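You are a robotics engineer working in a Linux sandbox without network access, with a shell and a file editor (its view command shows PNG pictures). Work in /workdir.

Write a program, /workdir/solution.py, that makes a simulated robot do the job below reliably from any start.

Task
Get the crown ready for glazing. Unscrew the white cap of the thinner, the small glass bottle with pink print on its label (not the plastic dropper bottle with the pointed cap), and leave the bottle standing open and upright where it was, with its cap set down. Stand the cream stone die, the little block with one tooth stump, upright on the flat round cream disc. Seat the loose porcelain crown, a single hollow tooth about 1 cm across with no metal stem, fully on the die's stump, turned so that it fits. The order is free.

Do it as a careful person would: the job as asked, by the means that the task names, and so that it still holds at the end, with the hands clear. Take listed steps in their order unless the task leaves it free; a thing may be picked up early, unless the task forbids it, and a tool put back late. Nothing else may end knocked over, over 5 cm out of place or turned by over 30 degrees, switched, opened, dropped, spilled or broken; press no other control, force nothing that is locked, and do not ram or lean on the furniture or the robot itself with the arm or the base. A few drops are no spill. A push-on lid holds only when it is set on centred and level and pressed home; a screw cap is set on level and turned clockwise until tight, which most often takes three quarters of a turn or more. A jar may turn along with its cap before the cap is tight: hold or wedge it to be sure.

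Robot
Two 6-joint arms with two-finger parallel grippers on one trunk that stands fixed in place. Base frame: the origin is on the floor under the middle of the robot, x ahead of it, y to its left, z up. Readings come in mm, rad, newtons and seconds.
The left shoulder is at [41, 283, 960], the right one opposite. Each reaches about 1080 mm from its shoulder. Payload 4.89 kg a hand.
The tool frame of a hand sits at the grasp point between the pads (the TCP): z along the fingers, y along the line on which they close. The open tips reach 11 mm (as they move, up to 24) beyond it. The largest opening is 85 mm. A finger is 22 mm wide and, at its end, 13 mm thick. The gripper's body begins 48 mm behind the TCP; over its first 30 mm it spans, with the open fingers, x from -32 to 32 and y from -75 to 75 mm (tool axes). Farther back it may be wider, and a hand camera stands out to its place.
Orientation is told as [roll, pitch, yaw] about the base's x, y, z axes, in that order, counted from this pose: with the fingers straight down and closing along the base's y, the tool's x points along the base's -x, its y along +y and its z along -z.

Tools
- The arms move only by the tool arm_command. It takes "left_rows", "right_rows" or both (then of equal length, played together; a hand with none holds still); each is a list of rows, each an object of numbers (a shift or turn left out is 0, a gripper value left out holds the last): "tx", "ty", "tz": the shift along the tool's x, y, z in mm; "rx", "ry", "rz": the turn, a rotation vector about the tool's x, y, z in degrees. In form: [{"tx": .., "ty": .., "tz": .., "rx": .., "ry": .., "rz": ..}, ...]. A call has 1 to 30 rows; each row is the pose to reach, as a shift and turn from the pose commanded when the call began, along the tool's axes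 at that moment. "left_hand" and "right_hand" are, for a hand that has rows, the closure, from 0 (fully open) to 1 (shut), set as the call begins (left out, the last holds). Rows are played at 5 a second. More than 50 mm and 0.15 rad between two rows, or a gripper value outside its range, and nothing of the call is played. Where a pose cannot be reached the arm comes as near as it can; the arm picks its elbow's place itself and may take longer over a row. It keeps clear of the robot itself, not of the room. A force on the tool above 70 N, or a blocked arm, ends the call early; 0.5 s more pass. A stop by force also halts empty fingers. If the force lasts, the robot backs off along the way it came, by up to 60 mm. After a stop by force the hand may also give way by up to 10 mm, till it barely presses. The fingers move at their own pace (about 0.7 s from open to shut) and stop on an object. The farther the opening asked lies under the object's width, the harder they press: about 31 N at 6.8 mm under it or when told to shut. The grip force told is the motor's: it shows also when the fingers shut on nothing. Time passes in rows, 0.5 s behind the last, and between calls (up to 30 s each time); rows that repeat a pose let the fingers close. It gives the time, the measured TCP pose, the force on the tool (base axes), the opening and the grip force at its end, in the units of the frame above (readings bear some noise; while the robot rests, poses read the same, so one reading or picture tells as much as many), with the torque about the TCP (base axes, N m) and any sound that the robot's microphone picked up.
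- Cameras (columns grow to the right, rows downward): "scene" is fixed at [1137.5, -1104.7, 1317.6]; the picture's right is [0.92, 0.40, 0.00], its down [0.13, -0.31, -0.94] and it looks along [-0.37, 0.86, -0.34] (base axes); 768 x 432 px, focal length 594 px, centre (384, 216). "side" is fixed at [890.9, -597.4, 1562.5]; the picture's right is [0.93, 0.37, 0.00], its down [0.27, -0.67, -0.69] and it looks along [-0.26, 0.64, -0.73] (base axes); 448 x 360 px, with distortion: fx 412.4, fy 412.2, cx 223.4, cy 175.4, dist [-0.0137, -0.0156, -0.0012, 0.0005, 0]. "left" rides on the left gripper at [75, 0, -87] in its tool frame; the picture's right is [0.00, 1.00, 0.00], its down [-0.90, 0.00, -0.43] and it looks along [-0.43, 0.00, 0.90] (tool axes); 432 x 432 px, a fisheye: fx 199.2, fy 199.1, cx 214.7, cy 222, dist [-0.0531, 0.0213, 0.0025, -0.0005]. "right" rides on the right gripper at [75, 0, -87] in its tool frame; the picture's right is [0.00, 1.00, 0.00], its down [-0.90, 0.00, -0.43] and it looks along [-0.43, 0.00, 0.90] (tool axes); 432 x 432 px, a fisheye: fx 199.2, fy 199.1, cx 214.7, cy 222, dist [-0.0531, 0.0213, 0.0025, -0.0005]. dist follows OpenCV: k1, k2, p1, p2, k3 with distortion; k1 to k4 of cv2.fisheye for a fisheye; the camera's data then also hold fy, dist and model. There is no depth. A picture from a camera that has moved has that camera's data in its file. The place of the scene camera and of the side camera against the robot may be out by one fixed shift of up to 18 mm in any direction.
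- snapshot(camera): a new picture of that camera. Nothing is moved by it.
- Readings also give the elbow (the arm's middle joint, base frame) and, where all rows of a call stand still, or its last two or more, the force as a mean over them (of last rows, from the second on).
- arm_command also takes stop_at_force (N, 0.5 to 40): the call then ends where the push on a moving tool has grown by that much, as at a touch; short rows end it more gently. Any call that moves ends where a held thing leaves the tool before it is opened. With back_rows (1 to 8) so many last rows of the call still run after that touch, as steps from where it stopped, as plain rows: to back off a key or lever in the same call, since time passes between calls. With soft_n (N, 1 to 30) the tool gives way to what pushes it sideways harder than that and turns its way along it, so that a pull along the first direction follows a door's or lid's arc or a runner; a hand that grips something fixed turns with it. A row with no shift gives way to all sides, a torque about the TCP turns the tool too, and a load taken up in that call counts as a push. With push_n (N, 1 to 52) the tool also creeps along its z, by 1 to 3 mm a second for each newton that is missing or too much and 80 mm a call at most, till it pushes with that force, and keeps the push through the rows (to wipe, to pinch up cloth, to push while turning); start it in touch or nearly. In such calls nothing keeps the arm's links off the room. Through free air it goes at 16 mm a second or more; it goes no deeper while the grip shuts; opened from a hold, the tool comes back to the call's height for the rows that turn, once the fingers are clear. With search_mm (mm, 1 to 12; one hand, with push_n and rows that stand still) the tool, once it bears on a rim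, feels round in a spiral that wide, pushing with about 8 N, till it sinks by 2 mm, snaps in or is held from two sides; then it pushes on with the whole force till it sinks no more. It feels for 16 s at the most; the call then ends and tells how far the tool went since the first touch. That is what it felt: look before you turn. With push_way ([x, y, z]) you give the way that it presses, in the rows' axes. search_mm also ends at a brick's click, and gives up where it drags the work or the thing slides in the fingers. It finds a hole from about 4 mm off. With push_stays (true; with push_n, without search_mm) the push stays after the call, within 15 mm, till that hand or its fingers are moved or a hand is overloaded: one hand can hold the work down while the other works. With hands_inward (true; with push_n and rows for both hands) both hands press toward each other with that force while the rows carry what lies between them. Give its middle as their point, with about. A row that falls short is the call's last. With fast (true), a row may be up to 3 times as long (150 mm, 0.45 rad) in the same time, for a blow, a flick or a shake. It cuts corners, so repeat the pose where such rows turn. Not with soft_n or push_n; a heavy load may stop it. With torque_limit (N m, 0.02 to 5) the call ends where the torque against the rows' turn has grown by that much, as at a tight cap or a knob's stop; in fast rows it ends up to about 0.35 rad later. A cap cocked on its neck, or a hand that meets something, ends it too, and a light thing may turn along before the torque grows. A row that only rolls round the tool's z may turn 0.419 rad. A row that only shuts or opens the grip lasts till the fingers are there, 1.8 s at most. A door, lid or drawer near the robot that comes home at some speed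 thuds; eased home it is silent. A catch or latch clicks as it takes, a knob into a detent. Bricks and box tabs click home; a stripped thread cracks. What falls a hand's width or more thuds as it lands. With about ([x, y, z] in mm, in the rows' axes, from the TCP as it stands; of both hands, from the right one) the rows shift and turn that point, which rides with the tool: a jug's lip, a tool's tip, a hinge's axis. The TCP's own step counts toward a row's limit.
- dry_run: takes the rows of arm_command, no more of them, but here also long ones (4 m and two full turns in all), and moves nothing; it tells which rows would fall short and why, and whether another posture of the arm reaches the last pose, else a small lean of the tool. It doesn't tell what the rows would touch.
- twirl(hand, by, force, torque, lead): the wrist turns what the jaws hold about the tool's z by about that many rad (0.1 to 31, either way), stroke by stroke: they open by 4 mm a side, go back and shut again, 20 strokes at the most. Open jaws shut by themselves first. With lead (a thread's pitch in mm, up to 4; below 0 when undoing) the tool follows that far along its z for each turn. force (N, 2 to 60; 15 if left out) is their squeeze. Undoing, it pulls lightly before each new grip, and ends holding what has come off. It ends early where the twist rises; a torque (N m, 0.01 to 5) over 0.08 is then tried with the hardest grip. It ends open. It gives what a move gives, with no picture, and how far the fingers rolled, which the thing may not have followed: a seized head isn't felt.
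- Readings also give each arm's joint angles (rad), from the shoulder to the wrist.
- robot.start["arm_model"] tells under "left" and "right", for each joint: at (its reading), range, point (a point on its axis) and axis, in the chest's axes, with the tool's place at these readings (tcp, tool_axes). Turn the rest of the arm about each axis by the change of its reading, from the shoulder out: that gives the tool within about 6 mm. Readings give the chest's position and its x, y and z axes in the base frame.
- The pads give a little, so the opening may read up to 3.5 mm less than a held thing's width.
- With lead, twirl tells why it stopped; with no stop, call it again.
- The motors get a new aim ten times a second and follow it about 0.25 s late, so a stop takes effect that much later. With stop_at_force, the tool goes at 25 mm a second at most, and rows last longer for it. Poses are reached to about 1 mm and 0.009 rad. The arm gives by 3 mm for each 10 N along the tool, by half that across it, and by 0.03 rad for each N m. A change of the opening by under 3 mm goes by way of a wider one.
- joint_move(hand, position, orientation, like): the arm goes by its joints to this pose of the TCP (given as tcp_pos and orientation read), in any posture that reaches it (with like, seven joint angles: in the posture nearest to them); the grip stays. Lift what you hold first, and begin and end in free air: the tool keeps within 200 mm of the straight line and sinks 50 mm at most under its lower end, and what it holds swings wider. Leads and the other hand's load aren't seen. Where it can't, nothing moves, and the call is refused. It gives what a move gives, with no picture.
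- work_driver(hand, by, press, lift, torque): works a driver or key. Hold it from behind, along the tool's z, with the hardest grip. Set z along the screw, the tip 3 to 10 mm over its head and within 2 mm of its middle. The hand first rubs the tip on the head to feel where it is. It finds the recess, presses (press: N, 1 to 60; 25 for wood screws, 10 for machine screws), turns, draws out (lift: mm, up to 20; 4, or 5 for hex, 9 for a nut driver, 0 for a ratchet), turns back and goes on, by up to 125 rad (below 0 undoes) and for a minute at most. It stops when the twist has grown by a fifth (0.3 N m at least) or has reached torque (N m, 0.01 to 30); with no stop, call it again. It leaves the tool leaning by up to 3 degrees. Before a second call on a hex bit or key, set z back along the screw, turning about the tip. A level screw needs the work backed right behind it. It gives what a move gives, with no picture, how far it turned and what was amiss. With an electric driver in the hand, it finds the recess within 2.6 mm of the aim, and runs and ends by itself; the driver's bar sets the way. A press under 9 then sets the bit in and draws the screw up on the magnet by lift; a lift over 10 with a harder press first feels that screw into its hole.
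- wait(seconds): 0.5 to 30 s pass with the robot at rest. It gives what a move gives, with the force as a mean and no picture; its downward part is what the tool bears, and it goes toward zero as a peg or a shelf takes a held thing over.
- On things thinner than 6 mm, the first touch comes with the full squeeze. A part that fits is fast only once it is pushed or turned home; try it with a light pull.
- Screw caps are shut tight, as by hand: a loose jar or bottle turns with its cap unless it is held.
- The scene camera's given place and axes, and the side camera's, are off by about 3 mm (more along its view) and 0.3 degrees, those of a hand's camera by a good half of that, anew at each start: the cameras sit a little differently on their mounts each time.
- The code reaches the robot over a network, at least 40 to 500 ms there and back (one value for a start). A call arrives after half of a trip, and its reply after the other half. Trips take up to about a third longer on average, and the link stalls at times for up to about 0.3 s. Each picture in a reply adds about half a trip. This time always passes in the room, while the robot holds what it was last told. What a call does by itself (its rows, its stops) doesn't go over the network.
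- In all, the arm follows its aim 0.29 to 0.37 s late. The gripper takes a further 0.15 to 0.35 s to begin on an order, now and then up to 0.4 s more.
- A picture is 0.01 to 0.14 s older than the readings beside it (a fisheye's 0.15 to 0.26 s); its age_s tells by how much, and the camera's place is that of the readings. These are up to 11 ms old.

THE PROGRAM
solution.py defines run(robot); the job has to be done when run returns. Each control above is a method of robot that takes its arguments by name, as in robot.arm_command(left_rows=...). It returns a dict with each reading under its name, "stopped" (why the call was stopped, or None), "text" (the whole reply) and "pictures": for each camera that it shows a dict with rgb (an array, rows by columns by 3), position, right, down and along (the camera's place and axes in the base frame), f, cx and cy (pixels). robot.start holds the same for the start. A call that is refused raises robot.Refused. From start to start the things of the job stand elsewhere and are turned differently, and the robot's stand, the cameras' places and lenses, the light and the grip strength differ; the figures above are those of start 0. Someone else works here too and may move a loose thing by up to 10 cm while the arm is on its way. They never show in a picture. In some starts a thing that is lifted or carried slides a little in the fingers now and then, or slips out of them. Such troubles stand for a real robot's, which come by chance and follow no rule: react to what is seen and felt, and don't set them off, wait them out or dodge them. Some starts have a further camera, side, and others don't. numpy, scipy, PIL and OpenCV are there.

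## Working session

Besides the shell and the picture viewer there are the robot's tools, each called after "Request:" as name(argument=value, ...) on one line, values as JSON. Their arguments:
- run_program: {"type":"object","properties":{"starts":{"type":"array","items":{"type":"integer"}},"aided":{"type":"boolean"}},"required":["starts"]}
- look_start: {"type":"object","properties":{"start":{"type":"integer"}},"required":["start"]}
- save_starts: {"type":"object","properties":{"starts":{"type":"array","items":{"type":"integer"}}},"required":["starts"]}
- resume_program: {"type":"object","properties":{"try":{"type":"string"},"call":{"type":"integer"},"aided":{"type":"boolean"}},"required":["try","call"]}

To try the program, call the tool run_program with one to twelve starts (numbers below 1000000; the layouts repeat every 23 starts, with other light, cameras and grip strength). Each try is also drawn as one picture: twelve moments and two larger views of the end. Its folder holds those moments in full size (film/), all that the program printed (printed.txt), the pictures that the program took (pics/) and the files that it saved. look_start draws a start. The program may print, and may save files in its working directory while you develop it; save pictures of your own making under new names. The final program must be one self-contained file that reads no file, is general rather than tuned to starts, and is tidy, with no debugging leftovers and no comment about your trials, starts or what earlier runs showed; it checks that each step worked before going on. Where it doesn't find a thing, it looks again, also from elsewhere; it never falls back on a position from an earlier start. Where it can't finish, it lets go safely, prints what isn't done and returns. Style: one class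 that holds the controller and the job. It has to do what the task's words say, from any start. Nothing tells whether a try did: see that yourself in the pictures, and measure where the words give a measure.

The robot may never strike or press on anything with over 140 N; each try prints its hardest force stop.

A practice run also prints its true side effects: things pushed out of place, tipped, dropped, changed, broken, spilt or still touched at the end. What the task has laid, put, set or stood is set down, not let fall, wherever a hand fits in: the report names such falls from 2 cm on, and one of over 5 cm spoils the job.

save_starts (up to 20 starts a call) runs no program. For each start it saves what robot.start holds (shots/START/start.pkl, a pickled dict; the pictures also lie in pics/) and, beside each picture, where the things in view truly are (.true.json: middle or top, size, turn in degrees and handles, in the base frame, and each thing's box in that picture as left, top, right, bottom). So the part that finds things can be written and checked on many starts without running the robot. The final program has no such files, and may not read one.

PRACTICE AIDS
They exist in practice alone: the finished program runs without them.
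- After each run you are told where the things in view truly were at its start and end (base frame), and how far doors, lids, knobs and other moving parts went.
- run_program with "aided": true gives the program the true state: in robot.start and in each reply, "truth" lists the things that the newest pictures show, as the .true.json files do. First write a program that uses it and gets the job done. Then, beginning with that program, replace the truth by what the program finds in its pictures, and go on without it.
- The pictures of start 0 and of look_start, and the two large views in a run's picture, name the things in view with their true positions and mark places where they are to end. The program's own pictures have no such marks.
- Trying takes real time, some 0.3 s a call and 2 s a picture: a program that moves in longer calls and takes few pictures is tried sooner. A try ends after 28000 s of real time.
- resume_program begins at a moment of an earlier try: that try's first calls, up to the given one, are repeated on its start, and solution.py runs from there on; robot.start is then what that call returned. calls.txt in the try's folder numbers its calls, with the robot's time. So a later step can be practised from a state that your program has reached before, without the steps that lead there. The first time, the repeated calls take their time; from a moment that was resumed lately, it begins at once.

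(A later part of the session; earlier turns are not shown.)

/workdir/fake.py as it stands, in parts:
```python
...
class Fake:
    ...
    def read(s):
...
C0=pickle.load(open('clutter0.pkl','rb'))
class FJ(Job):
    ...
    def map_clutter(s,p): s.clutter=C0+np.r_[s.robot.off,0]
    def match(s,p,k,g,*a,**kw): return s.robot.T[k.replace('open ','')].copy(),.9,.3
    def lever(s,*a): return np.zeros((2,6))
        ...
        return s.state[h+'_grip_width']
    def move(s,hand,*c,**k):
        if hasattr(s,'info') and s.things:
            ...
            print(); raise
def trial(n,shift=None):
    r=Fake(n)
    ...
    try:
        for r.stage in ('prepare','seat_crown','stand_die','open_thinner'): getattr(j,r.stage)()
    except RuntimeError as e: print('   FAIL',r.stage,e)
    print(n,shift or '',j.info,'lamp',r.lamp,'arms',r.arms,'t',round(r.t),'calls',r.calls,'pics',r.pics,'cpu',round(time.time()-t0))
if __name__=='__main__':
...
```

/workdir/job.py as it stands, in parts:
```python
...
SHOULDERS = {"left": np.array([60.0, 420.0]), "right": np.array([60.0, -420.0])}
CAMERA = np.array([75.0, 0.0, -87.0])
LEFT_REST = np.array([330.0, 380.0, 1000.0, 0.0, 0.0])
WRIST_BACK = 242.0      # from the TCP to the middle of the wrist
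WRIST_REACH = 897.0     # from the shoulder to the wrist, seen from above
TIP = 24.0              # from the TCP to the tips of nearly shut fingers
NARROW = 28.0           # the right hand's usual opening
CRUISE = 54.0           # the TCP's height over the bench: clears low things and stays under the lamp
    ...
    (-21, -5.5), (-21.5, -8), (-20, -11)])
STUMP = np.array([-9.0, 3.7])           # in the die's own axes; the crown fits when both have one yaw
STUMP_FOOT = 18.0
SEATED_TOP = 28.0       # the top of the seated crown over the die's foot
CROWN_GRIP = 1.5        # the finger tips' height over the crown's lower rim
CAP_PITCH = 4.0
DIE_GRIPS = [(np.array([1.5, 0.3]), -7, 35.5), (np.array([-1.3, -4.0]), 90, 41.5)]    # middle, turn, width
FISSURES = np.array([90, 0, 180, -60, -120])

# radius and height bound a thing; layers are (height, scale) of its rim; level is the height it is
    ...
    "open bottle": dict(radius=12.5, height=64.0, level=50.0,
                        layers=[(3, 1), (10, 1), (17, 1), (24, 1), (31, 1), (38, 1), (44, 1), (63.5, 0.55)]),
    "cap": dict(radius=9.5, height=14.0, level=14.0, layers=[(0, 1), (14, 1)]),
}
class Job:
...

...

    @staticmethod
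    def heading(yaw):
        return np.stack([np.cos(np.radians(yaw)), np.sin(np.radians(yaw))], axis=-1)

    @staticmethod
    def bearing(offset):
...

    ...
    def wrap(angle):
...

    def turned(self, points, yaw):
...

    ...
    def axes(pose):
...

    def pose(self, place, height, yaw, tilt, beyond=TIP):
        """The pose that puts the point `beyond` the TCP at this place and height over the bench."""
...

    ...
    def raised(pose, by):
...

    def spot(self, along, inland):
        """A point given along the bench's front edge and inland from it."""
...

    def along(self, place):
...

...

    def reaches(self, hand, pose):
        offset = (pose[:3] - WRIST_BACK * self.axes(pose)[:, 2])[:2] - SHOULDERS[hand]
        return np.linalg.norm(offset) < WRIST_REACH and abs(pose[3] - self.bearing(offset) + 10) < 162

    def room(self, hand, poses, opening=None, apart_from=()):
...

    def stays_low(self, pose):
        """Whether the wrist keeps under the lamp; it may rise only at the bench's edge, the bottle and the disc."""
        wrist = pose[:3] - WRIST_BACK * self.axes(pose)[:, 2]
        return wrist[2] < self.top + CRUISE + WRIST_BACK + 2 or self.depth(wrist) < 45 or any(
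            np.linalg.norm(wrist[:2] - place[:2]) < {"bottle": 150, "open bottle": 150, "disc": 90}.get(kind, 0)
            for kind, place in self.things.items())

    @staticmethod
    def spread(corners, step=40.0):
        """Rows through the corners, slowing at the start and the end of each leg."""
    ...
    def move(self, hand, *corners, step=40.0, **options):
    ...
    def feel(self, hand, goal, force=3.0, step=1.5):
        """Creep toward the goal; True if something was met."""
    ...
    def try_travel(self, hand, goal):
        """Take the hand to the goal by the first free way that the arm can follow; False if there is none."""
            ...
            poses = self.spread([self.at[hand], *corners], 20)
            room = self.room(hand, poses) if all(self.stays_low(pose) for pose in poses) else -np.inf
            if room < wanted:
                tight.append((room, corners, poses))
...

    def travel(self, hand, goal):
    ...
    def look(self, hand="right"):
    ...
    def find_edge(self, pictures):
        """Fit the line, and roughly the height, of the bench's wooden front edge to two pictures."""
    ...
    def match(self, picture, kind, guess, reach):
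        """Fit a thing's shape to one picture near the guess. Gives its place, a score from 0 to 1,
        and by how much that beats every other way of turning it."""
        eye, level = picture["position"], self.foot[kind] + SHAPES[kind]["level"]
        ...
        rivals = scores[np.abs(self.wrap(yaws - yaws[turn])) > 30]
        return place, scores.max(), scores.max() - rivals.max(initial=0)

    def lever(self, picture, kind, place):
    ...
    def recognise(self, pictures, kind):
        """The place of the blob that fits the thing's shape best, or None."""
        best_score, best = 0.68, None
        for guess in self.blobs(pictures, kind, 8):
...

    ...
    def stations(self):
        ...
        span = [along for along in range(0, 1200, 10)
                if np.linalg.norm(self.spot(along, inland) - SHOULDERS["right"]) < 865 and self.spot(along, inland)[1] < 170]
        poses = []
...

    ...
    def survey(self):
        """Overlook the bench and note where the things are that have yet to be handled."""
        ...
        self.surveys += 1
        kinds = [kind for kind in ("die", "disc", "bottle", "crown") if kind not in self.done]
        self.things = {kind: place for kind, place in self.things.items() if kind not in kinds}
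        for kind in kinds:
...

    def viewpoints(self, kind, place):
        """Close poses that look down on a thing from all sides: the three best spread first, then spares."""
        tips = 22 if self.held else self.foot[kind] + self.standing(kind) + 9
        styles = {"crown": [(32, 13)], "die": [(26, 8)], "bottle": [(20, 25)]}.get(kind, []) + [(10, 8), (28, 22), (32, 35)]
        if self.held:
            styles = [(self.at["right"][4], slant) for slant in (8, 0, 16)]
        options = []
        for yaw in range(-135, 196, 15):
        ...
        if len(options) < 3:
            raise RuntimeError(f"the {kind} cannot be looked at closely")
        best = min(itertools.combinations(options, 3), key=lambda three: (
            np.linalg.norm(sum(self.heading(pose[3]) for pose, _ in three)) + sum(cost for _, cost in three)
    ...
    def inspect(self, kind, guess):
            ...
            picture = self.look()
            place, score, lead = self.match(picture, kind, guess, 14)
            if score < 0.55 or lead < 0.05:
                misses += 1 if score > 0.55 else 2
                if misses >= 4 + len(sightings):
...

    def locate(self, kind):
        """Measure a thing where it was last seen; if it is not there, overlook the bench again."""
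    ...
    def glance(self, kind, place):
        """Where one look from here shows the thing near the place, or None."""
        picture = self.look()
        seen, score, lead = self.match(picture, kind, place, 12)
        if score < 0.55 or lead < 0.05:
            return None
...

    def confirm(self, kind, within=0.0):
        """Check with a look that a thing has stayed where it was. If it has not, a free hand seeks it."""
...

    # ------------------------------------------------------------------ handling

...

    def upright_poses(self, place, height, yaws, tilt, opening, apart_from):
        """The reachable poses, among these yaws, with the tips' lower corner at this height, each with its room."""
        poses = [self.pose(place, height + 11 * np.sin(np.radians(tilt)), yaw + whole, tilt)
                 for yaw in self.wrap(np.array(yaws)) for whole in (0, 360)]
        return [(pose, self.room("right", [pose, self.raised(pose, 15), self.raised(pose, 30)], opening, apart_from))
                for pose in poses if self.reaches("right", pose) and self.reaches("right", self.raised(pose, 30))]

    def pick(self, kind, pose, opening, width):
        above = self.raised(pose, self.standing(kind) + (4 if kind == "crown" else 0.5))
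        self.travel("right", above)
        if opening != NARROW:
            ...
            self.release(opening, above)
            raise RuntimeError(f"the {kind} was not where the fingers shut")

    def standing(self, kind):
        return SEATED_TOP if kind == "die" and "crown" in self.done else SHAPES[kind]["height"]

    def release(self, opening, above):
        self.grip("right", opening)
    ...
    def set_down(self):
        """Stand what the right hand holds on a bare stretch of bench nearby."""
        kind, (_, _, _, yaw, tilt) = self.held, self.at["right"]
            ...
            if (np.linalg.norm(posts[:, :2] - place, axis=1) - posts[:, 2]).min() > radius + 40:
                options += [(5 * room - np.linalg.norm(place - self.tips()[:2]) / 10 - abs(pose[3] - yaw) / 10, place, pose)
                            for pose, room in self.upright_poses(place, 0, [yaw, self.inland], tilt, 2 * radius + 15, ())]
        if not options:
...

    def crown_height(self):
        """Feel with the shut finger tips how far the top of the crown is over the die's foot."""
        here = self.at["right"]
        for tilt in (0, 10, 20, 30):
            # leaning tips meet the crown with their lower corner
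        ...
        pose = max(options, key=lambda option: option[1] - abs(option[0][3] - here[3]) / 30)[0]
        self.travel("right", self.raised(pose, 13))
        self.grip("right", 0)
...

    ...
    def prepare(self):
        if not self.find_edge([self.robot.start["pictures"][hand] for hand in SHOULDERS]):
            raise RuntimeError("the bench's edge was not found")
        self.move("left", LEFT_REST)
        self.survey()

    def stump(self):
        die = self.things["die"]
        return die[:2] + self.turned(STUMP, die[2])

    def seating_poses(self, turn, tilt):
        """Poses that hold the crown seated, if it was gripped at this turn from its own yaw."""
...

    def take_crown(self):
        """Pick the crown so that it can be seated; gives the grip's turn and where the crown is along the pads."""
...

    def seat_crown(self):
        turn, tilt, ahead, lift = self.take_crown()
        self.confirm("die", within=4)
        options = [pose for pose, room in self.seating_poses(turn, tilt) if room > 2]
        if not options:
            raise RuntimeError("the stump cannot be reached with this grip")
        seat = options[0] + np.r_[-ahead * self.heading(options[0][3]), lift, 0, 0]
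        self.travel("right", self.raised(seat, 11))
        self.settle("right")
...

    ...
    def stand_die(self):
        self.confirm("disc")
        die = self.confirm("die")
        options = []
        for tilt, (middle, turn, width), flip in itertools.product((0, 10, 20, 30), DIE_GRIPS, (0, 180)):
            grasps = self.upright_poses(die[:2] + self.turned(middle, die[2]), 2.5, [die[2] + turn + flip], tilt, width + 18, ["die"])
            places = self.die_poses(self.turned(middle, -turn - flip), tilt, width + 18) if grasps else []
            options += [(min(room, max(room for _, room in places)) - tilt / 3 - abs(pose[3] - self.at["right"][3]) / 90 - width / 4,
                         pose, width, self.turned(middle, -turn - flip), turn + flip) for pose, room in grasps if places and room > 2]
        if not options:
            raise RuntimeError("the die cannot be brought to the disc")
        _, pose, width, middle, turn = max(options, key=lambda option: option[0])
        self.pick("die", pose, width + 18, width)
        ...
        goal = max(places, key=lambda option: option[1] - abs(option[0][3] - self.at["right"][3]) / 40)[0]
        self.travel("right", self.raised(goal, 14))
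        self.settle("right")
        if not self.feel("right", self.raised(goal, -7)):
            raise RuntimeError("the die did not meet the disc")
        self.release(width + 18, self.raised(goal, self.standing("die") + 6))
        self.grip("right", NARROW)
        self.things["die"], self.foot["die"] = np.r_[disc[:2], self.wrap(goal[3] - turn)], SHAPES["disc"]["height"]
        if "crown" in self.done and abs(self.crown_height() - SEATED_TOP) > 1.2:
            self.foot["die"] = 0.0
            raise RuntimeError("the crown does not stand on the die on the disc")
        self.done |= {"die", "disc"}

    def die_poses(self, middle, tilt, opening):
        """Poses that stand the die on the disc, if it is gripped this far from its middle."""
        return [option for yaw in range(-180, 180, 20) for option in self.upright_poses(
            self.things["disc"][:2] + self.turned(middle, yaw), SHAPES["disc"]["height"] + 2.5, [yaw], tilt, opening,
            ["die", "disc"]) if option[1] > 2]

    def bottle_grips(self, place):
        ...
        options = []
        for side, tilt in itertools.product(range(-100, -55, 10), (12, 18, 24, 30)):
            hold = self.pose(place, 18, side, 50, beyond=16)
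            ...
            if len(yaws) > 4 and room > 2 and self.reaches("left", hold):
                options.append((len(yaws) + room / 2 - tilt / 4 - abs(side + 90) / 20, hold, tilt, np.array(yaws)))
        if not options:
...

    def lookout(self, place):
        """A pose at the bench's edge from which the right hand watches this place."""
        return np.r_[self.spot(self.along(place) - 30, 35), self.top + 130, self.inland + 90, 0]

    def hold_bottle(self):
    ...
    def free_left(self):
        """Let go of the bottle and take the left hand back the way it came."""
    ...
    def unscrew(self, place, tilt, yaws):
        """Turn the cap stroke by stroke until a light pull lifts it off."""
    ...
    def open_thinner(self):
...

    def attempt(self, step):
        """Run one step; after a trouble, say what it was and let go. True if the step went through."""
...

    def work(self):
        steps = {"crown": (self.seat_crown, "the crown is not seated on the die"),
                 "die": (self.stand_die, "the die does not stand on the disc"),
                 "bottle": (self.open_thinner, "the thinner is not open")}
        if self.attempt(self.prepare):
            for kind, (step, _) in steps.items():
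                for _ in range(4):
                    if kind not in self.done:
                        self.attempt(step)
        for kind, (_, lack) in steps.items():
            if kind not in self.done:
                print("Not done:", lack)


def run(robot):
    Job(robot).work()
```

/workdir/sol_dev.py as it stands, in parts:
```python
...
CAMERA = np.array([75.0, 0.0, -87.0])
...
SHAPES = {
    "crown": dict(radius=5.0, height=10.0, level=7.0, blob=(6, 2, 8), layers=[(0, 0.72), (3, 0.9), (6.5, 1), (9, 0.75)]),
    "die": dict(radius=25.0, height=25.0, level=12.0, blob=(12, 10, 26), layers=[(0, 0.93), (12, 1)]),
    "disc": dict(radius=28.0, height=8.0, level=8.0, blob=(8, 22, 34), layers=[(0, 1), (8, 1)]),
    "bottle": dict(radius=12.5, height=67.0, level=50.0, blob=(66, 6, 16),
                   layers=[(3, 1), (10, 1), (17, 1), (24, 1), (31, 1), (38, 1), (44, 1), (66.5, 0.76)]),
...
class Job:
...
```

```bash
cd /workdir; python - <<'E'
s=open('job.py').read()
def rep(a,b,n=1):
    global s
    assert s.count(a)==n,(s.count(a),a); s=s.replace(a,b)
rep("STUMP = np.array([-9.0, 3.7]) ","STUMP = np.array([-9.6, 3.8]) ")
rep("FISSURES = np.array([90, 0, 180, -60, -120])","FISSURES = np.array([92, 2, 182, -58, -118])    # the grooves in the crown's top, by their yaw")
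rep("(44, 1), (63.5, 0.55)]),","(44, 1), (48, 0.9)]),")
rep('''"cap": dict(radius=9.5, height=14.0, level=14.0, layers''','''"cap": dict(radius=9.5, height=14.0, level=14.0, blob=(14, 6, 14), layers''')
rep("LEFT_REST = np.array([330.0, 380.0, 1000.0, 0.0, 0.0])\n","LEFT_REST = np.array([330.0, 380.0, 1000.0, 0.0, 0.0])\nRIGHT_REST = np.array([600.0, -200.0, 1060.0, 0.0, 0.0])\n")
rep('''    def reaches(self, hand, pose):
        offset = (pose[:3] - WRIST_BACK * self.axes(pose)[:, 2])[:2] - SHOULDERS[hand]
        return np.linalg.norm(offset) < WRIST_REACH and abs(pose[3] - self.bearing(offset) + 10) < 162
''','''    def wrist(self, pose):
        return pose[:3] - WRIST_BACK * self.axes(pose)[:, 2]

    def reaches(self, hand, pose, slack=0.0):
        offset = self.wrist(pose)[:2] - SHOULDERS[hand]
        return np.linalg.norm(offset) < WRIST_REACH + slack and abs(pose[3] - self.bearing(offset) + 10) < 162 + slack
''')
rep("        wrist = pose[:3] - WRIST_BACK * self.axes(pose)[:, 2]\n","        wrist = self.wrist(pose)\n")
rep('''            room = self.room(hand, poses) if all(self.stays_low(pose) for pose in poses) else -np.inf
            if room < wanted:''','''            if not all(self.stays_low(pose) and self.reaches(hand, pose, slack=8) for pose in poses):
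                continue
            room = self.room(hand, poses)
            if room < wanted:''')
# fit instead of score
rep('''Gives its place, a score from 0 to 1,
        and by how much that beats every other way of turning it."""''','''Gives its place, how well it fits,
        and by how much that beats every other way of turning it."""''')
rep('''        return place, scores.max(), scores.max() - rivals.max(initial=0)
''','''        lead = scores.max() - rivals.max() if rivals.size else SURE_LEAD
        return place, scores.max() + 2 * lead, lead
''')
rep("CAP_PITCH = 4.0\n","CAP_PITCH = 4.0\nGOOD_FIT = 0.66         # how well a shape must fit a picture\nSURE_LEAD = 0.05        # and by how much better than when turned otherwise\n")
rep("best_score, best = 0.68, None","best_score, best = GOOD_FIT + 0.1, None")
rep('''            place, score, lead = self.match(picture, kind, guess, 14)
            if score < 0.55 or lead < 0.05:
                misses += 1 if score > 0.55 else 2''','''            place, fit, lead = self.match(picture, kind, guess, 14)
            if fit < GOOD_FIT or lead < SURE_LEAD:
                misses += 2 if fit < GOOD_FIT else 1''')
rep('''        seen, score, lead = self.match(picture, kind, place, 12)
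        if score < 0.55 or lead < 0.05:''','''        seen, fit, lead = self.match(picture, kind, place, 12)
        if fit < GOOD_FIT or lead < SURE_LEAD:''')
rep('''            raise RuntimeError(f"the {kind} cannot be looked at closely")
''','''            return [pose for pose, _ in options]
''')
rep('''        kinds = [kind for kind in ("die", "disc", "bottle", "crown") if kind not in self.done]
''','''        kinds = [kind for kind in ("die", "disc", "cap" if "bottle" in self.done else "bottle", "crown") if kind not in self.done]
''')
rep('''        if not self.find_edge([self.robot.start["pictures"][hand] for hand in SHOULDERS]):
            raise RuntimeError("the bench's edge was not found")
        self.move("left", LEFT_REST)
        self.survey()
''','''        self.move("left", LEFT_REST)
        if not self.find_edge([self.robot.start["pictures"][hand] for hand in SHOULDERS]):
            self.move("right", RIGHT_REST)
            if not self.find_edge([self.look(hand) for hand in SHOULDERS]):
                raise RuntimeError("the bench's edge was not found")
        self.survey()
''')
open('job.py','w').write(s)
E
grep -n "def open_thinner" -A 45 job.py | head -5
```

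```text
937:    def open_thinner(self):
938-        place, tilt, yaws = self.hold_bottle()
939-        self.unscrew(place, tilt, yaws)
940-        self.free_left()
941-        self.set_down()
```

```bash
cd /workdir; python --version; python - <<'E'
s=open('job.py').read()
def rep(a,b,n=1):
    global s
    assert s.count(a)==n,(s.count(a),a); s=s.replace(a,b)
a=s.index('    def confirm(self, kind, within=0.0):'); b=s.index('    # ------------------------------------------------------------------ handling')
s=s[:a]+'''    def sight(self, kind):
        """Look for a thing at its last place, from up to three sides. Gives where it shows, or None."""
        place = self.things.get(kind)
        poses = [] if place is None else self.viewpoints(kind, place)
        poses.sort(key=lambda pose: abs(pose[3] - self.at["right"][3]))
        for _ in itertools.islice((pose for pose in poses if self.try_travel("right", pose)), 3):
            seen = self.glance(kind, place)
            if seen is not None:
                return seen
        return None

    def confirm(self, kind, within=0.0):
        """Check with a look that a thing has stayed where it was. If it has not, a free hand seeks it."""
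        seen = self.sight(kind)
        if seen is None and self.held:
            raise RuntimeError(f"the {kind} is no longer seen where it was")
        if seen is None:
            return self.locate(kind)
        shift = seen - self.things[kind]
        if max(np.linalg.norm(shift[:2]), abs(self.wrap(shift[2]))) > within:
            self.things[kind] = seen
        return self.things[kind]

'''+s[b:]
rep('''        if not self.feel("right", self.raised(goal, -7)):
            raise RuntimeError("the die did not meet the disc")
''','''        if not self.feel("right", self.raised(goal, -7)) or self.state["right_grip_width"] < width - 5:
            raise RuntimeError("the die did not come to stand on the disc")
''')
rep('''        if "crown" in self.done and abs(self.crown_height() - SEATED_TOP) > 1.2:
            self.foot["die"] = 0.0
            raise RuntimeError("the crown does not stand on the die on the disc")
        self.done |= {"die", "disc"}
''','''        self.done |= {"die", "disc"}
        if "crown" in self.done and abs(self.crown_height() - SEATED_TOP) > 1.5:
            self.done.remove("crown")
            raise RuntimeError("the crown is not felt at its seated height")
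''')
a=s.index('    def open_thinner(self):'); b=s.index('    def attempt(self, step):')
s=s[:a]+'''    def open_thinner(self):
        self.unscrew(*self.hold_bottle())
        self.free_left()

    def lay_cap(self):
        """Set the cap down beside the bottle; if it has slipped from the fingers, fetch it first."""
        if "bottle" not in self.done:
            return
        if not self.held:
            cap = self.locate("cap")
            options = [(room - tilt / 3, pose) for tilt in (0, 15, 30) for pose, room in self.upright_poses(
                cap, 2, range(-180, 180, 30), tilt, NARROW, ["cap"]) if room > 2]
            if not options:
                raise RuntimeError("the cap cannot be reached")
            self.pick("cap", max(options, key=lambda option: option[0])[1], NARROW, 18.5)
            self.move("right", self.raised(self.at["right"], 16), step=15)
        self.set_down()
        if self.sight("cap") is None:
            raise RuntimeError("the cap is not seen where it was set down")
        self.done.add("cap")

    def check_bottle(self):
        """Draw back to the bench's edge and see from there that the open bottle stands at its place."""
        if "bottle" not in self.done:
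            return
        place = self.things["open bottle"]
        for aside in (-30, 70, -130):
            if self.try_travel("right", self.lookout(place, aside)) and self.glance("open bottle", place) is not None:
                self.done.add("open bottle")
                return

'''+s[b:]
rep('''    def lookout(self, place):''','''    def lookout(self, place, aside=-30):''')
rep('''self.spot(self.along(place) - 30, 35)''','''self.spot(self.along(place) + aside, 35)''')
a=s.index('    def work(self):'); b=s.index('def run(robot):')
s=s[:a]+'''    def work(self):
        steps = {"crown": (self.seat_crown, "the crown is not seated on the die"),
                 "die": (self.stand_die, "the die does not stand on the disc"),
                 "bottle": (self.open_thinner, "the thinner is not open"),
                 "cap": (self.lay_cap, "its cap is not set down"),
                 "open bottle": (self.check_bottle, "the open bottle is not seen standing where it was")}
        tries = dict.fromkeys(steps, 4 if self.attempt(self.prepare) else 0)
        while pending := [kind for kind in steps if tries[kind] and kind not in self.done]:
            tries[pending[0]] -= 1
            self.attempt(steps[pending[0]][0])
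        for kind, (_, lack) in steps.items():
            if kind not in self.done:
                print("Not done:", lack)


'''+s[b:]
open('job.py','w').write(s)

s=open('fake.py').read()
rep("('prepare','seat_crown','stand_die','open_thinner')","('prepare','seat_crown','stand_die','open_thinner','lay_cap','check_bottle')")
rep("return s.robot.T[k.replace('open ','')].copy(),.9,.3","return (g if k=='cap' else s.robot.T[k.replace('open ','')]).copy(),1.2,.3")
rep("    print(n,shift or ''","    if 'open bottle' not in j.done: print('   NOT DONE')\n    print(n,shift or ''")
open('fake.py','w').write(s)
E
python -u fake.py 0 7 22 | sed 's/np.float64//g' | cut -c1-330
```

```text
Python 3.13.15
0  {'crown': [45.0, 0.0], 'die': [44.0, 10.0], 'cap': (12, 75, 145, -70)} lamp {'left': (69, 'open_thinner', [639.0, 101.0, 856.0]), 'right': (34, 'seat_crown', [665.0, 71.0, 806.0])} arms (47, 'open_thinner') t 224 calls 138 pics 24 cpu 8
7  {'crown': [45.0, 0.0], 'die': [57.0, 0.0], 'cap': (12, 45, 100, -100)} lamp {'left': (77, 'open_thinner', [728.0, 196.0, 852.0]), 'right': (32, 'seat_crown', [678.0, 185.0, 806.0])} arms (47, 'open_thinner') t 216 calls 138 pics 24 cpu 7
22  {'crown': [135.0, 0.0], 'die': [-46.0, 0.0], 'cap': (12, 45, 100, -100)} lamp {'left': (77, 'open_thinner', [729.0, 196.0, 853.0]), 'right': (29, 'stand_die', [634.0, 214.0, 814.0])} arms (47, 'open_thinner') t 225 calls 139 pics 24 cpu 9
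```

```bash
cd /workdir; cat > fz.py <<'E'
from fake import *
import io,contextlib
seed=int(sys.argv[1]); kind=sys.argv[2]; rng=np.random.default_rng(seed); bad=0; N=int(sys.argv[3]); lamp=[]
for _ in range(N):
    while True:
        n=int(rng.integers(23)); r=Fake(n); d=Job.heading(rng.uniform(0,360))*rng.uniform(40,100); p=r.T[kind][:2]+d
        depth=p.sum()*.7071-376.5-r.off[:2].sum()*.7071; R=SHAPES[kind]['radius']
        C=C0+np.r_[r.off,0]
        if depth>R-10 and (np.linalg.norm(C[:,:2]-p,axis=1)).min()>R+8 and all(np.linalg.norm(q[:2]-p)>R+SHAPES[k]['radius']+12 for k,q in r.T.items() if k!=kind): break
    o=io.StringIO()
    with contextlib.redirect_stdout(o):
        try: trial(n,(kind,d.round()))
        except Exception as e: print('FAIL crash',repr(e))
    t=o.getvalue().replace('np.float64',''); import re
    m=re.findall(r"'(left|right)': \((-?\d+), '(\w+)', (\[.*?\])",t); low=[x for x in m if int(x[1])<20]
    if 'FAIL' in t or 'SHORT' in t or 'NOT' in t or low:
        bad+=1; print(n,kind,d.round(),'at',p.round(),'depth',round(depth),'gaps',{k:round(np.linalg.norm(q[:2]-p)) for k,q in r.T.items() if k!=kind},[l.strip()[:110] for l in t.split('\n') if 'FAIL' in l or 'SHORT' in l or 'from' in l],low,flush=True)
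print(kind,'bad',bad,'of',N)
E
sed -i 's/^            for c in list(s.routes.*/            raise/; /^                P=s.spread(\[s.at\[hand\],\*c\],20); print/d; /^            print(); raise/d' fake.py
timeout 570 python -u fz.py 1 die 55 > f1.out 2>&1 & timeout 570 python -u fz.py 2 die 55 > f2.out 2>&1; wait; cat f1.out f2.out
```

```text
17 die [ 97. -12.] at [666. 147.] depth 148 gaps {'bottle': 253, 'crown': 54, 'disc': 390} [] [('right', '18', 'stand_die', '[666.0, 149.0, 815.0]')]
17 die [70. 18.] at [639. 177.] depth 150 gaps {'bottle': 294, 'crown': 94, 'disc': 430} [] [('right', '19', 'seat_crown', '[680.0, 136.0, 815.0]')]
22 die [17. 76.] at [601. 358.] depth 202 gaps {'bottle': 402, 'crown': 208, 'disc': 606} ['FAIL seat_crown the die was not found'] []
7 die [55. -1.] at [623. 189.] depth 97 gaps {'bottle': 270, 'crown': 79, 'disc': 449} [] [('right', '19', 'seat_crown', '[679.0, 204.0, 815.0]')]
12 die [-53.   4.] at [557. 193.] depth 155 gaps {'bottle': 362, 'crown': 163, 'disc': 352} [] [('right', '18', 'stand_die', '[626.0, 115.0, 816.0]')]
22 die [24. 59.] at [608. 341.] depth 195 gaps {'bottle': 384, 'crown': 189, 'disc': 587} ['FAIL seat_crown the die was not found'] []
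12 die [-76.  59.] at [534. 248.] depth 177 gaps {'bottle': 419, 'crown': 221, 'disc': 412} [] [('right', '18', 'stand_die', '[639.0, 114.0, 816.0]')]
7 die [34. 25.] at [602. 215.] depth 102 gaps {'bottle': 301, 'crown': 106, 'disc': 482} [] [('right', '19', 'seat_crown', '[658.0, 230.0, 815.0]')]
2 die [-27.  92.] at [619. 320.] depth 187 gaps {'bottle': 410, 'crown': 214, 'disc': 534} ['FAIL seat_crown the die is no longer seen where it was'] []
22 die [60. 19.] at [644. 301.] depth 192 gaps {'bottle': 330, 'crown': 137, 'disc': 535} ['FAIL seat_crown the crown cannot be brought to the stump'] []
22 die [-2. 77.] at [582. 359.] depth 189 gaps {'bottle': 415, 'crown': 219, 'disc': 616} ['FAIL seat_crown the die was not found'] []
12 die [-55. -17.] at [555. 172.] depth 138 gaps {'bottle': 349, 'crown': 150, 'disc': 336} [] [('right', '19', 'stand_die', '[625.0, 102.0, 816.0]')]
5 die [72. 66.] at [846. 212.] depth 272 gaps {'bottle': 170, 'crown': 150, 'disc': 365} ['FAIL seat_crown the die was not found'] []
22 die [ 55. -10.] at [639. 272.] depth 168 gaps {'bottle': 312, 'crown': 115, 'disc': 512} ['FAIL seat_crown the crown cannot be brought to the stump'] []
20 die [ 4. 44.] at [647. 165.] depth 98 gaps {'bottle': 285, 'crown': 93, 'disc': 209} [] [('right', '19', 'seat_crown', '[703.0, 180.0, 815.0]')]
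5 die [-45.  66.] at [729. 212.] depth 189 gaps {'bottle': 208, 'crown': 46, 'disc': 405} ['FAIL seat_crown the crown cannot be brought to the stump'] []
```

```bash
cd /workdir; cat > ly.py <<'E'
from fake import *
for n in range(23):
    r=Fake(n); e=376.5+r.off[:2].sum()*.7071; s=f'{n} edge {e:.0f}'
    for k in('die','disc','crown','bottle'):
        p=r.T[k][:2]; s+=f' | {k} a{(p[0]-p[1])*.7071:.0f} d{p.sum()*.7071-e:.0f} R{np.linalg.norm(p-SHOULDERS["right"]):.0f}'
    print(s)
E
python ly.py; grep -h 'moved stone die.*held None' runs/016_start2/dev.txt | head -2
```

```text
0 edge 376 | die a509 d4 R657 | disc a786 d161 R909 | crown a420 d144 R779 | bottle a619 d154 R833
1 edge 426 | die a349 d44 R725 | disc a667 d16 R770 | crown a471 d144 R835 | bottle a670 d154 R898
2 edge 476 | die a296 d142 R874 | disc a734 d75 R897 | crown a421 d144 R878 | bottle a620 d154 R928
3 edge 476 | die a506 d7 R757 | disc a651 d32 R824 | crown a421 d144 R878 | bottle a620 d154 R928
4 edge 426 | die a517 d156 R855 | disc a773 d16 R820 | crown a371 d144 R825 | bottle a570 d154 R866
5 edge 476 | die a444 d174 R911 | disc a752 d70 R901 | crown a371 d144 R875 | bottle a571 d154 R914
6 edge 376 | die a650 d85 R781 | disc a723 d46 R778 | crown a420 d144 R779 | bottle a619 d154 R833
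7 edge 476 | die a267 d60 R794 | disc a750 d29 R864 | crown a371 d144 R875 | bottle a571 d154 R914
8 edge 427 | die a572 d42 R760 | disc a733 d89 R865 | crown a470 d144 R835 | bottle a670 d154 R898
9 edge 376 | die a382 d-5 R628 | disc a814 d12 R799 | crown a471 d144 R786 | bottle a670 d154 R852
10 edge 476 | die a552 d55 R814 | disc a788 d37 R889 | crown a421 d144 R878 | bottle a620 d154 R928
11 edge 376 | die a401 d47 R681 | disc a875 d96 R903 | crown a420 d144 R779 | bottle a619 d154 R833
12 edge 376 | die a298 d189 R821 | disc a602 d79 R756 | crown a421 d144 R779 | bottle a620 d154 R833
13 edge 376 | die a651 d97 R792 | disc a910 d54 R892 | crown a420 d144 R779 | bottle a619 d154 R833
14 edge 427 | die a454 d17 R708 | disc a592 d14 R740 | crown a421 d144 R829 | bottle a620 d154 R881
15 edge 376 | die a531 d87 R743 | disc a804 d46 R821 | crown a421 d144 R779 | bottle a620 d154 R833
16 edge 426 | die a508 d80 R779 | disc a774 d96 R890 | crown a471 d144 R835 | bottle a670 d154 R898
17 edge 427 | die a290 d88 R771 | disc a754 d109 R892 | crown a421 d144 R829 | bottle a620 d154 R881
18 edge 376 | die a514 d44 R698 | disc a714 d58 R784 | crown a371 d144 R776 | bottle a570 d154 R818
19 edge 427 | die a511 d5 R707 | disc a587 d82 R803 | crown a421 d144 R829 | bottle a620 d154 R881
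20 edge 476 | die a369 d64 R795 | disc a544 d53 R810 | crown a421 d144 R878 | bottle a620 d154 R928
21 edge 426 | die a515 d113 R813 | disc a765 d3 R805 | crown a471 d144 R835 | bottle a670 d154 R898
22 edge 476 | die a214 d136 R876 | disc a747 d14 R849 | crown a371 d144 R875 | bottle a571 d154 R914
66   moved stone die [646.0, 228.0, 773.0] -> [638.0, 292.0, 773.0] -171.0 0 held None tips [750.7 232.2  35.6]
```

```bash
cd /workdir; cat > dbg1.py <<'E'
from fake import *
for n,d in((22,[17,76]),(22,[-2,77]),(2,[-27,92]),(5,[40,60])):
    r=Fake(n); r.T['die'][:2]+=d; j=FJ(r); j.info={}; r.stage='p'; j.prepare(); place=j.things['die']; kind='die'
    print(n,place,np.linalg.norm(place[:2]-SHOULDERS['right']).round(),[p[3:].tolist() for p in j.viewpoints('die',place)])
    for tilt,slant in((26,8),(10,8),(28,22),(32,35),(0,25),(40,35),(20,45)):
        s=''
        for yaw in range(-135,196,15):
            pose = np.r_[0.0, 0.0, 0.0, yaw, tilt]; centres, radii = j.body(pose, 28); eye = j.axes(pose) @ CAMERA
            pose[2] = j.top + 34 - (centres[:, 2] - radii).min(); back = (pose[2] + eye[2] - j.top - 12) * np.tan(np.radians(slant))
            pose[:2] = place[:2] - back * j.heading(yaw) - eye[:2]
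            s+='r' if not j.reaches('right',pose) else 'l' if not j.stays_low(pose) else 'c' if j.room('right',[pose])<=2.6 else 'O'
        print('   ',tilt,slant,s)
E
python dbg1.py
```

```text
22 [601. 358. 141.] 948.0 []
    26 8 rrrrrrrrrrrrrrrrrrrrrrr
    10 8 rrrrrrrrrrrrrrrrrrrrrrr
    28 22 rrrrrrrrrrrrrrrrrrrrrrr
    32 35 rrrrrrrrrrccccccrrrrrrr
    0 25 rrrrrrrrrrrrrrrrrrrrrrr
    40 35 rrrrrrrrrrcccccccrrrrrr
    20 45 rrrrrrrrrrOOOOOOOrrrrrr
22 [582. 359. 141.] 938.0 [[45.0, 32.0], [75.0, 32.0]]
    26 8 rrrrrrrrrrrrrrrrrrrrrrr
    10 8 rrrrrrrrrrrrrrrrrrrrrrr
    28 22 rrrrrrrrrrrrccrrrrrrrrr
    32 35 rrrrrrrrrrccOcOccrrrrrr
    0 25 rrrrrrrrrrrrrrrrrrrrrrr
    40 35 rrrrrrrrrccccccccrrrrrr
    20 45 rrrrrrrrrOOOOOOOOrrrrrr
2 [ 619.  320. -177.] 927.0 [[15.0, 32.0], [45.0, 32.0], [75.0, 32.0], [45.0, 32.0], [45.0, 32.0], [45.0, 32.0]]
    26 8 rrrrrrrrrrrrrrrrrrrrrrr
    10 8 rrrrrrrrrrrrrrrrrrrrrrr
    28 22 rrrrrrrrrrccccccrrrrrrr
    32 35 rrrrrrrrrcOcOcOOcrrrrrr
    0 25 rrrrrrrrrrrrrrrrrrrrrrr
    40 35 rrrrrrrrrccccccccrrrrrr
    20 45 rrrrrrrrrOOOOOOOOrrrrrr
5 [814. 206.  38.] 980.0 []
    26 8 rrrrrrrrrrrrrrrrrrrrrrr
    10 8 rrrrrrrrrrrrrrrrrrrrrrr
    28 22 rrrrrrrrrrrrrrrrrrrrrrr
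    32 35 rrrrrrrrrrrrrrrrrrrrrrr
    0 25 rrrrrrrrrrrrrrrrrrrrrrr
    40 35 rrrrrrrrrrrOcrrrrrrrrrr
    20 45 rrrrrrrrrrrOOrrrrrrrrrr
```

```bash
cd /workdir; python - <<'E'
s=open('job.py').read()
def rep(a,b,n=1):
    global s
    assert s.count(a)==n,(s.count(a),a); s=s.replace(a,b)
rep('''        styles = {"crown": [(32, 13)], "die": [(26, 8)], "bottle": [(20, 25)]}.get(kind, []) + [(10, 8), (28, 22), (32, 35)]
        if self.held:
            styles = [(self.at["right"][4], slant) for slant in (8, 0, 16)]
''','''        styles = {"crown": [(32, 13)], "die": [(26, 8)], "bottle": [(20, 25)]}.get(kind, [])     # tilt, slant of the view
        styles += [(10, 8), (28, 22), (32, 35), (20, 45), (35, 52)]
        if self.held:
            styles = [(self.at["right"][4], slant) for slant in (8, 0, 16, 30, 42)]
''')
rep('''    def pick(self, kind, pose, opening, width):
''','''    def pick(self, kind, pose, opening, width):
        """Grip a thing of this width and lift it. Gives where the finger tips were as they shut."""
''')
rep('''            raise RuntimeError(f"the {kind} was not where the fingers shut")

''','''            raise RuntimeError(f"the {kind} was not where the fingers shut")
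        tips = self.tips()
        self.move("right", self.raised(pose, 20), step=15)
        return tips

''')
rep('''"""Stand what the right hand holds on a bare stretch of bench nearby."""''','''"""Stand what the right hand holds on a bare stretch of bench, nearby and within easy reach."""''')
rep('''                options += [(5 * room - np.linalg.norm(place - self.tips()[:2]) / 10 - abs(pose[3] - yaw) / 10, place, pose)
''','''                cost = np.linalg.norm(place - self.tips()[:2]) / 10 + max(self.stretch(place) - 810, 0) / 3
                options += [(5 * room - cost - abs(pose[3] - yaw) / 10, place, pose)
''')
rep('''    def reaches(self, hand, pose, slack=0.0):''','''    @staticmethod
    def stretch(place):
        return np.linalg.norm(place[:2] - SHOULDERS["right"])

    def reaches(self, hand, pose, slack=0.0):''')
rep('''                if np.linalg.norm(self.spot(along, inland) - SHOULDERS["right"]) < 865 and self.spot(along, inland)[1] < 170]''','''                if self.stretch(self.spot(along, inland)) < 865 and self.spot(along, inland)[1] < 170]''')
a=s.index('    def take_crown(self):'); b=s.index('        self.confirm("die", within=4)')
s=s[:a]+'''    def crown_grasps(self):
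        """The ways to grip the crown so that it can be seated: merit, pose, and turn from the crown's yaw."""
        crown = self.things["crown"]
        return [(min(room, seat_room) - tilt / 3 - (abs(pose[3] - 25) + abs(seat[3] - 25)) / 150, pose, turn)
                for tilt in (0, 10, 20) for turn in (0, 90, 180, 270)
                for pose, room in self.upright_poses(crown, CROWN_GRIP, [crown[2] + turn], tilt, NARROW, ["crown"])
                for seat, seat_room in self.seating_poses(turn, tilt)]

    def die_grasps(self):
        """The ways to grip the die: merit, pose, width, turn from the die's yaw, and offset from its middle."""
        die = self.things["die"]
        return [(room - tilt / 3 - abs(pose[3] - self.at["right"][3]) / 90 - width / 4, pose, width, turn + flip,
                 self.turned(middle, -turn - flip))
                for tilt, (middle, turn, width), flip in itertools.product(range(0, 41, 10), DIE_GRIPS, (0, 180))
                for pose, room in self.upright_poses(die[:2] + self.turned(middle, die[2]), DIE_GRIP, [die[2] + turn + flip],
                                                     tilt, width + 18, ["die"])]

    def seat_crown(self):
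        die, crown = self.locate("die"), self.locate("crown")
        if "die" not in self.done and (self.stretch(die) > 915 or not self.crown_grasps()):
            _, pose, width, _, _ = self.best(self.die_grasps(), "the die cannot be gripped")
            self.pick("die", pose, width + 18, width)
            self.set_down()
            self.locate("die")
        _, pose, turn = self.best(self.crown_grasps(), "the crown cannot be brought to the stump")
        tips = self.pick("crown", pose, NARROW, 10.0)
        ahead = (crown - tips)[:2] @ self.heading(pose[3])      # where the crown lies along the pads
        lift = self.top + tips[2] - (pose[2] + TIP * self.axes(pose)[2, 2])
'''+s[b:]
rep('''        options = [pose for pose, room in self.seating_poses(turn, tilt) if room > 2]
        if not options:
            raise RuntimeError("the stump cannot be reached with this grip")
        seat = options[0] + np.r_[-ahead * self.heading(options[0][3]), lift, 0, 0]
''','''        _, seat = self.best([(room, seat) for seat, room in self.seating_poses(turn, pose[4])], "the stump cannot be reached")
        seat = seat + np.r_[-ahead * self.heading(seat[3]), lift, 0, 0]
''')
a=s.index('        die = self.confirm("die")\n        options = []'); b=s.index('        self.travel("right", self.raised(goal, 14))')
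s=s[:a]+'''        self.confirm("die")
        options = [(merit + max(room for _, room in places) / 2, pose, width, turn, middle)
                   for merit, pose, width, turn, middle in self.die_grasps()
                   if (places := self.die_poses(middle, pose[4], width + 18))]
        _, pose, width, turn, middle = self.best(options, "the die cannot be brought to the disc")
        self.pick("die", pose, width + 18, width)
        disc = self.confirm("disc")
        options = [(room - abs(goal[3] - self.at["right"][3]) / 40, goal) for goal, room in self.die_poses(middle, pose[4], width + 18)]
        _, goal = self.best(options, "the disc cannot be reached")
'''+s[b:]
rep('''SHAPES["disc"]["height"] + 2.5, [yaw], tilt, opening,
            ["die", "disc"]) if option[1] > 2]''','''SHAPES["disc"]["height"] + DIE_GRIP, [yaw], tilt, opening,
            ["die", "disc"])]''')
rep('''        """The reachable poses, among these yaws, with the tips' lower corner at this height, each with its room."""''','''        """The free and reachable poses, among these yaws, with the tips' lower corner at this height, each with its room."""''')
rep('''        return [(pose, self.room("right", [pose, self.raised(pose, 15), self.raised(pose, 30)], opening, apart_from))
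                for pose in poses if self.reaches("right", pose) and self.reaches("right", self.raised(pose, 30))]
''','''        return [(pose, room) for pose in poses if self.reaches("right", pose)
                and (room := self.room("right", [self.raised(pose, by) for by in (0, 15, 30)], opening, apart_from)) > 2]

    @staticmethod
    def best(options, lack):
        """The option whose first entry, its merit, is greatest."""
        if not options:
            raise RuntimeError(lack)
        return max(options, key=lambda option: option[0])
''')
rep('''        if not options:
            raise RuntimeError(f"there is no free place for the {kind}")
        _, place, pose = max(options, key=lambda option: option[0])
''','''        _, place, pose = self.best(options, f"there is no free place for the {kind}")
''')
a=s.index('        here = self.at["right"]\n        for tilt in (0, 10, 20, 30):'); b=s.index('        self.travel("right", self.raised(pose, 13))')
s=s[:a]+'''        here, top = self.at["right"][3], self.foot["die"] + SEATED_TOP
        options = [(room - tilt / 2 - abs(pose[3] - here) / 30, pose)     # leaning tips meet it with their lower corner
                   for tilt, yaw in itertools.product((0, 10, 20, 30), here + np.arange(-180, 180, 30))
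                   for pose, room in self.upright_poses(self.stump() + (9 if tilt else 0) * self.heading(yaw), top, [yaw], tilt, 0, ["die"])]
        _, pose = self.best(options, "the crown cannot be reached")
'''+s[b:]
rep('''        if not options:
            raise RuntimeError("the hands cannot meet at the bottle")
        return max(options, key=lambda option: option[0])[1:]
''','''        return self.best(options, "the hands cannot meet at the bottle")[1:]
''')
rep('''                cap, 2, range(-180, 180, 30), tilt, NARROW, ["cap"]) if room > 2]
            if not options:
                raise RuntimeError("the cap cannot be reached")
            self.pick("cap", max(options, key=lambda option: option[0])[1], NARROW, 18.5)
            self.move("right", self.raised(self.at["right"], 16), step=15)
''','''                cap, 2, range(-180, 180, 30), tilt, NARROW, ["cap"])]
            self.pick("cap", self.best(options, "the cap cannot be reached")[1], NARROW, 18.5)
''')
rep("CAP_PITCH = 4.0\n","DIE_GRIP = 2.5          # and over the die's foot\nCAP_PITCH = 4.0\n")
open('job.py','w').write(s)

s=open('fake.py').read()
rep("    def move(s,hand,*c,**k):","    def set_down(s):\n        k=s.held; y=s.at['right'][3]; super().set_down()\n        if k=='die': s.robot.T[k]=np.r_[s.things[k][:2],s.wrap(s.robot.T[k][2]+s.at['right'][3]-y)]; s.info['shift']=s.things[k].round().tolist()\n    def move(s,hand,*c,**k):")
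rep("def trial(n,shift=None):","def trial(n,shift=None,stages=6):")
rep("'lay_cap','check_bottle')","'lay_cap','check_bottle')[:stages]")
rep("if 'open bottle' not in j.done:","if stages==6 and 'open bottle' not in j.done:")
open('fake.py','w').write(s)
s=open('fz.py').read()
rep("n=int(rng.integers(23))","n=int(rng.choice(eval(sys.argv[4])))")
rep("trial(n,(kind,d.round()))","trial(n,(kind,d.round()),int(sys.argv[5]))")
rep("if depth>R-10 and","if R-10<depth<215 and")
rep("int(x[1])<20","int(x[1])<18")
open('fz.py','w').write(s)
E
export OMP_NUM_THREADS=1; timeout 560 python -u fz.py 1 die 40 '[2,5,22]' 3 > f1.out 2>&1 & timeout 560 python -u fz.py 2 die 40 '[4,12,7,17,22,21]' 3 > f2.out 2>&1; wait; cat f1.out f2.out
```

```text
5 die [ 45. -60.] at [819.  86.] depth 164 gaps {'bottle': 53, 'crown': 149, 'disc': 252} ['FAIL stand_die the die cannot be brought to the disc'] []
die bad 1 of 40
die bad 0 of 40
```

```bash
cd /workdir; export OMP_NUM_THREADS=1; (timeout 280 python -u fz.py 3 crown 30 'range(23)' 2; timeout 280 python -u fz.py 4 disc 30 'range(23)' 3) > f1.out 2>&1 & timeout 560 python -u fz.py 5 bottle 36 'range(23)' 6 > f2.out 2>&1; wait; cat f1.out f2.out
```

```text
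22 crown [ 86. -16.] at [787. 160.] depth 193 gaps {'bottle': 133, 'die': 237, 'disc': 353} ['FAIL seat_crown the crown cannot be brought to the stump'] []
crown bad 1 of 30
4 bottle [ 6. 66.] at [819.  73.] depth 205 gaps {'crown': 169, 'die': 50, 'disc': 309} ['FAIL open_thinner the bottle was not found'] []
19 bottle [-19. -39.] at [830. -67.] depth 112 gaps {'crown': 216, 'die': 164, 'disc': 56} ['FAIL open_thinner the hands cannot meet at the bottle'] []
22 bottle [-12.  92.] at [837. 134.] depth 210 gaps {'crown': 142, 'die': 293, 'disc': 318} ['from [691.8  31.2 890.  135.    0. ] to [830.1 127.1 857.9  45.   24. ] unscrew held None rooms 12.0 9.8588757', 'FAIL open_thinner there is no free way for the right hand'] [('left', '11', 'open_thinner', '[742.0, 271.0, 849.0]')]
17 bottle [70.  1.] at [919. -27.] depth 204 gaps {'crown': 256, 'die': 397, 'disc': 128} ['from [913.3 -25.5 860.  -15.   20. ] to [ 778.3 -125.3  890.   135.     0. ] hold_bottle held None rooms 11.16', 'FAIL open_thinner there is no free way for the right hand'] []
10 bottle [-37.  80.] at [847.  87.] depth 184 gaps {'crown': 123, 'die': 130, 'disc': 290} [] [('left', '16', 'open_thinner', '[752.0, 224.0, 849.0]')]
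1 bottle [ 61. -19.] at [945. -83.] depth 183 gaps {'crown': 259, 'die': 403, 'disc': 178} ['FAIL open_thinner the hands cannot meet at the bottle'] []
3 bottle [83. -4.] at [967.   3.] depth 210 gaps {'crown': 270, 'die': 268, 'disc': 180} ['FAIL open_thinner the hands cannot meet at the bottle'] []
8 bottle [ 37. -52.] at [ 921. -115.] depth 143 gaps {'crown': 263, 'die': 190, 'disc': 54} ['FAIL open_thinner the hands cannot meet at the bottle'] []
13 bottle [-26.  58.] at [787.  -5.] depth 177 gaps {'crown': 143, 'die': 121, 'disc': 371} [] [('right', '-16', 'seat_crown', '[665.0, 71.0, 870.0]')]
8 bottle [ 88. -38.] at [ 972. -101.] depth 189 gaps {'crown': 292, 'die': 237, 'disc': 103} ['FAIL open_thinner the hands cannot meet at the bottle'] []
14 bottle [-46.  88.] at [803.  60.] depth 183 gaps {'crown': 112, 'die': 180, 'disc': 182} [] [('left', '15', 'open_thinner', '[726.0, 177.0, 843.0]'), ('right', '16', 'open_thinner', '[822.0, 36.0, 860.0]')]
10 bottle [20. 57.] at [904.  64.] depth 209 gaps {'crown': 185, 'die': 159, 'disc': 258} ['from [760.3 -37.3 890.  135.    0. ] to [895.5  55.5 856.8  45.   30. ] unscrew held None rooms 12.0 9.2761014', 'FAIL open_thinner there is no free way for the right hand'] []
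bottle bad 12 of 36
```

```bash
cd /workdir; python - <<'E'
s=open('job.py').read()
def rep(a,b,n=1):
    global s
    assert s.count(a)==n,(s.count(a),a); s=s.replace(a,b)
a=s.index('    def stays_low(self, pose):'); b=s.index('    @staticmethod\n    def spread(')
s=s[:a]+'''    def stays_low(self, pose):
        """Whether the wrist keeps under the lamp. It may rise at the bench's edge, and from there to the bottle and the disc."""
        wrist = self.wrist(pose)
        lanes = {"bottle": 150, "open bottle": 150, "disc": 90}
        return wrist[2] < self.top + CRUISE + WRIST_BACK + 2 or self.depth(wrist) < 45 or any(
            np.hypot(self.along(wrist) - self.along(place), max(self.depth(wrist) - self.depth(place), 0)) < lanes.get(kind, 0)
            for kind, place in self.things.items())

'''+s[b:]
rep("itertools.product(range(-100, -55, 10), (12, 18, 24, 30))","itertools.product(range(-120, -45, 10), (12, 18, 24, 30, 36))")
rep("abs(side + 90) / 20, hold","((side + 82) / 16) ** 2, hold")
open('job.py','w').write(s)
E
grep -n '  m die\|moved stone' runs/019_start95/dev.txt | head -6; grep -n '  m die\|moved stone' runs/016_start2/dev.txt | head -6
export OMP_NUM_THREADS=1; (timeout 560 python -u fz.py 4 disc 40 'range(23)' 6) > f1.out 2>&1 & timeout 560 python -u fz.py 5 bottle 36 'range(23)' 6 > f2.out 2>&1; wait; cat f1.out f2.out | cut -c1-260
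```

```text
5:61   m die #8 [-135.   26.] [-0.8  2.  -0.2] 0.87 0.41
6:69   moved stone die [700.0, -16.0, 773.0] -> [790.0, -39.0, 773.0] 171.0 0 held None tips [798.4 -41.3  37.5]
7:70   m die #9 [-15.  26.] [-93.9  38.1 147.7] 0.29 0.04
8:82   m die #10 [105.  26.] [-89.7  38.6 143.9] 0.41 0.0
9:91   m die #11 [180.  26.] [-106.6    9.9  -31.2] 0.33 0.02
12:147   m die #21 [-135.   26.] [-1.2  2.6 -0.2] 0.9 0.41
5:59   m die #8 [-120.   26.] [0.4 0.7 0.5] 0.49 0.12
6:66   moved stone die [646.0, 228.0, 773.0] -> [638.0, 292.0, 773.0] -171.0 0 held None tips [750.7 232.2  35.6]
7:67   m die #9 [ 0. 26.] [ -2.1 -73.4 -89.4] 0.27 0.03
8:80   m die #10 [120.  26.] [ -4.3 -47.6  58.5] 0.15 0.0
11:137   m die #20 [-120.   10.] [ 0.5  0.4 -0.3] 0.52 0.14
12:142   m die #21 [-105.   10.] [ 0.2  1.  -0.4] 0.49 0.11
11 disc [ 69. -30.] at [1022. -315.] depth 124 gaps {'bottle': 327, 'crown': 526, 'die': 550} ['FAIL stand_die the disc is no longer seen where it was'] []
17 disc [83. 49.] at [ 995. -106.] depth 202 gaps {'bottle': 166, 'crown': 362, 'die': 502} ['FAIL stand_die the disc is no longer seen where it was'] []
disc bad 2 of 40
19 bottle [-19. -39.] at [830. -67.] depth 112 gaps {'crown': 216, 'die': 164, 'disc': 56} ['FAIL open_thinner the hands cannot meet at the bottle'] []
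22 bottle [-12.  92.] at [837. 134.] depth 210 gaps {'crown': 142, 'die': 293, 'disc': 318} [] [('left', '8', 'open_thinner', '[740.0, 277.0, 851.0]')]
10 bottle [-37.  80.] at [847.  87.] depth 184 gaps {'crown': 123, 'die': 130, 'disc': 290} [] [('left', '16', 'open_thinner', '[749.0, 230.0, 850.0]')]
1 bottle [ 61. -19.] at [945. -83.] depth 183 gaps {'crown': 259, 'die': 403, 'disc': 178} ['FAIL open_thinner the hands cannot meet at the bottle'] []
3 bottle [83. -4.] at [967.   3.] depth 210 gaps {'crown': 270, 'die': 268, 'disc': 180} ['FAIL open_thinner the hands cannot meet at the bottle'] []
8 bottle [ 37. -52.] at [ 921. -115.] depth 143 gaps {'crown': 263, 'die': 190, 'disc': 54} ['FAIL open_thinner the hands cannot meet at the bottle'] []
13 bottle [-26.  58.] at [787.  -5.] depth 177 gaps {'crown': 143, 'die': 121, 'disc': 371} [] [('right', '-16', 'seat_crown', '[665.0, 71.0, 870.0]')]
8 bottle [ 88. -38.] at [ 972. -101.] depth 189 gaps {'crown': 292, 'die': 237, 'disc': 103} ['FAIL open_thinner the hands cannot meet at the bottle'] []
14 bottle [-46.  88.] at [803.  60.] depth 183 gaps {'crown': 112, 'die': 180, 'disc': 182} [] [('left', '15', 'open_thinner', '[726.0, 177.0, 843.0]'), ('right', '16', 'open_thinner', '[822.0, 36.0, 860.0]')]
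bottle bad 9 of 36
```

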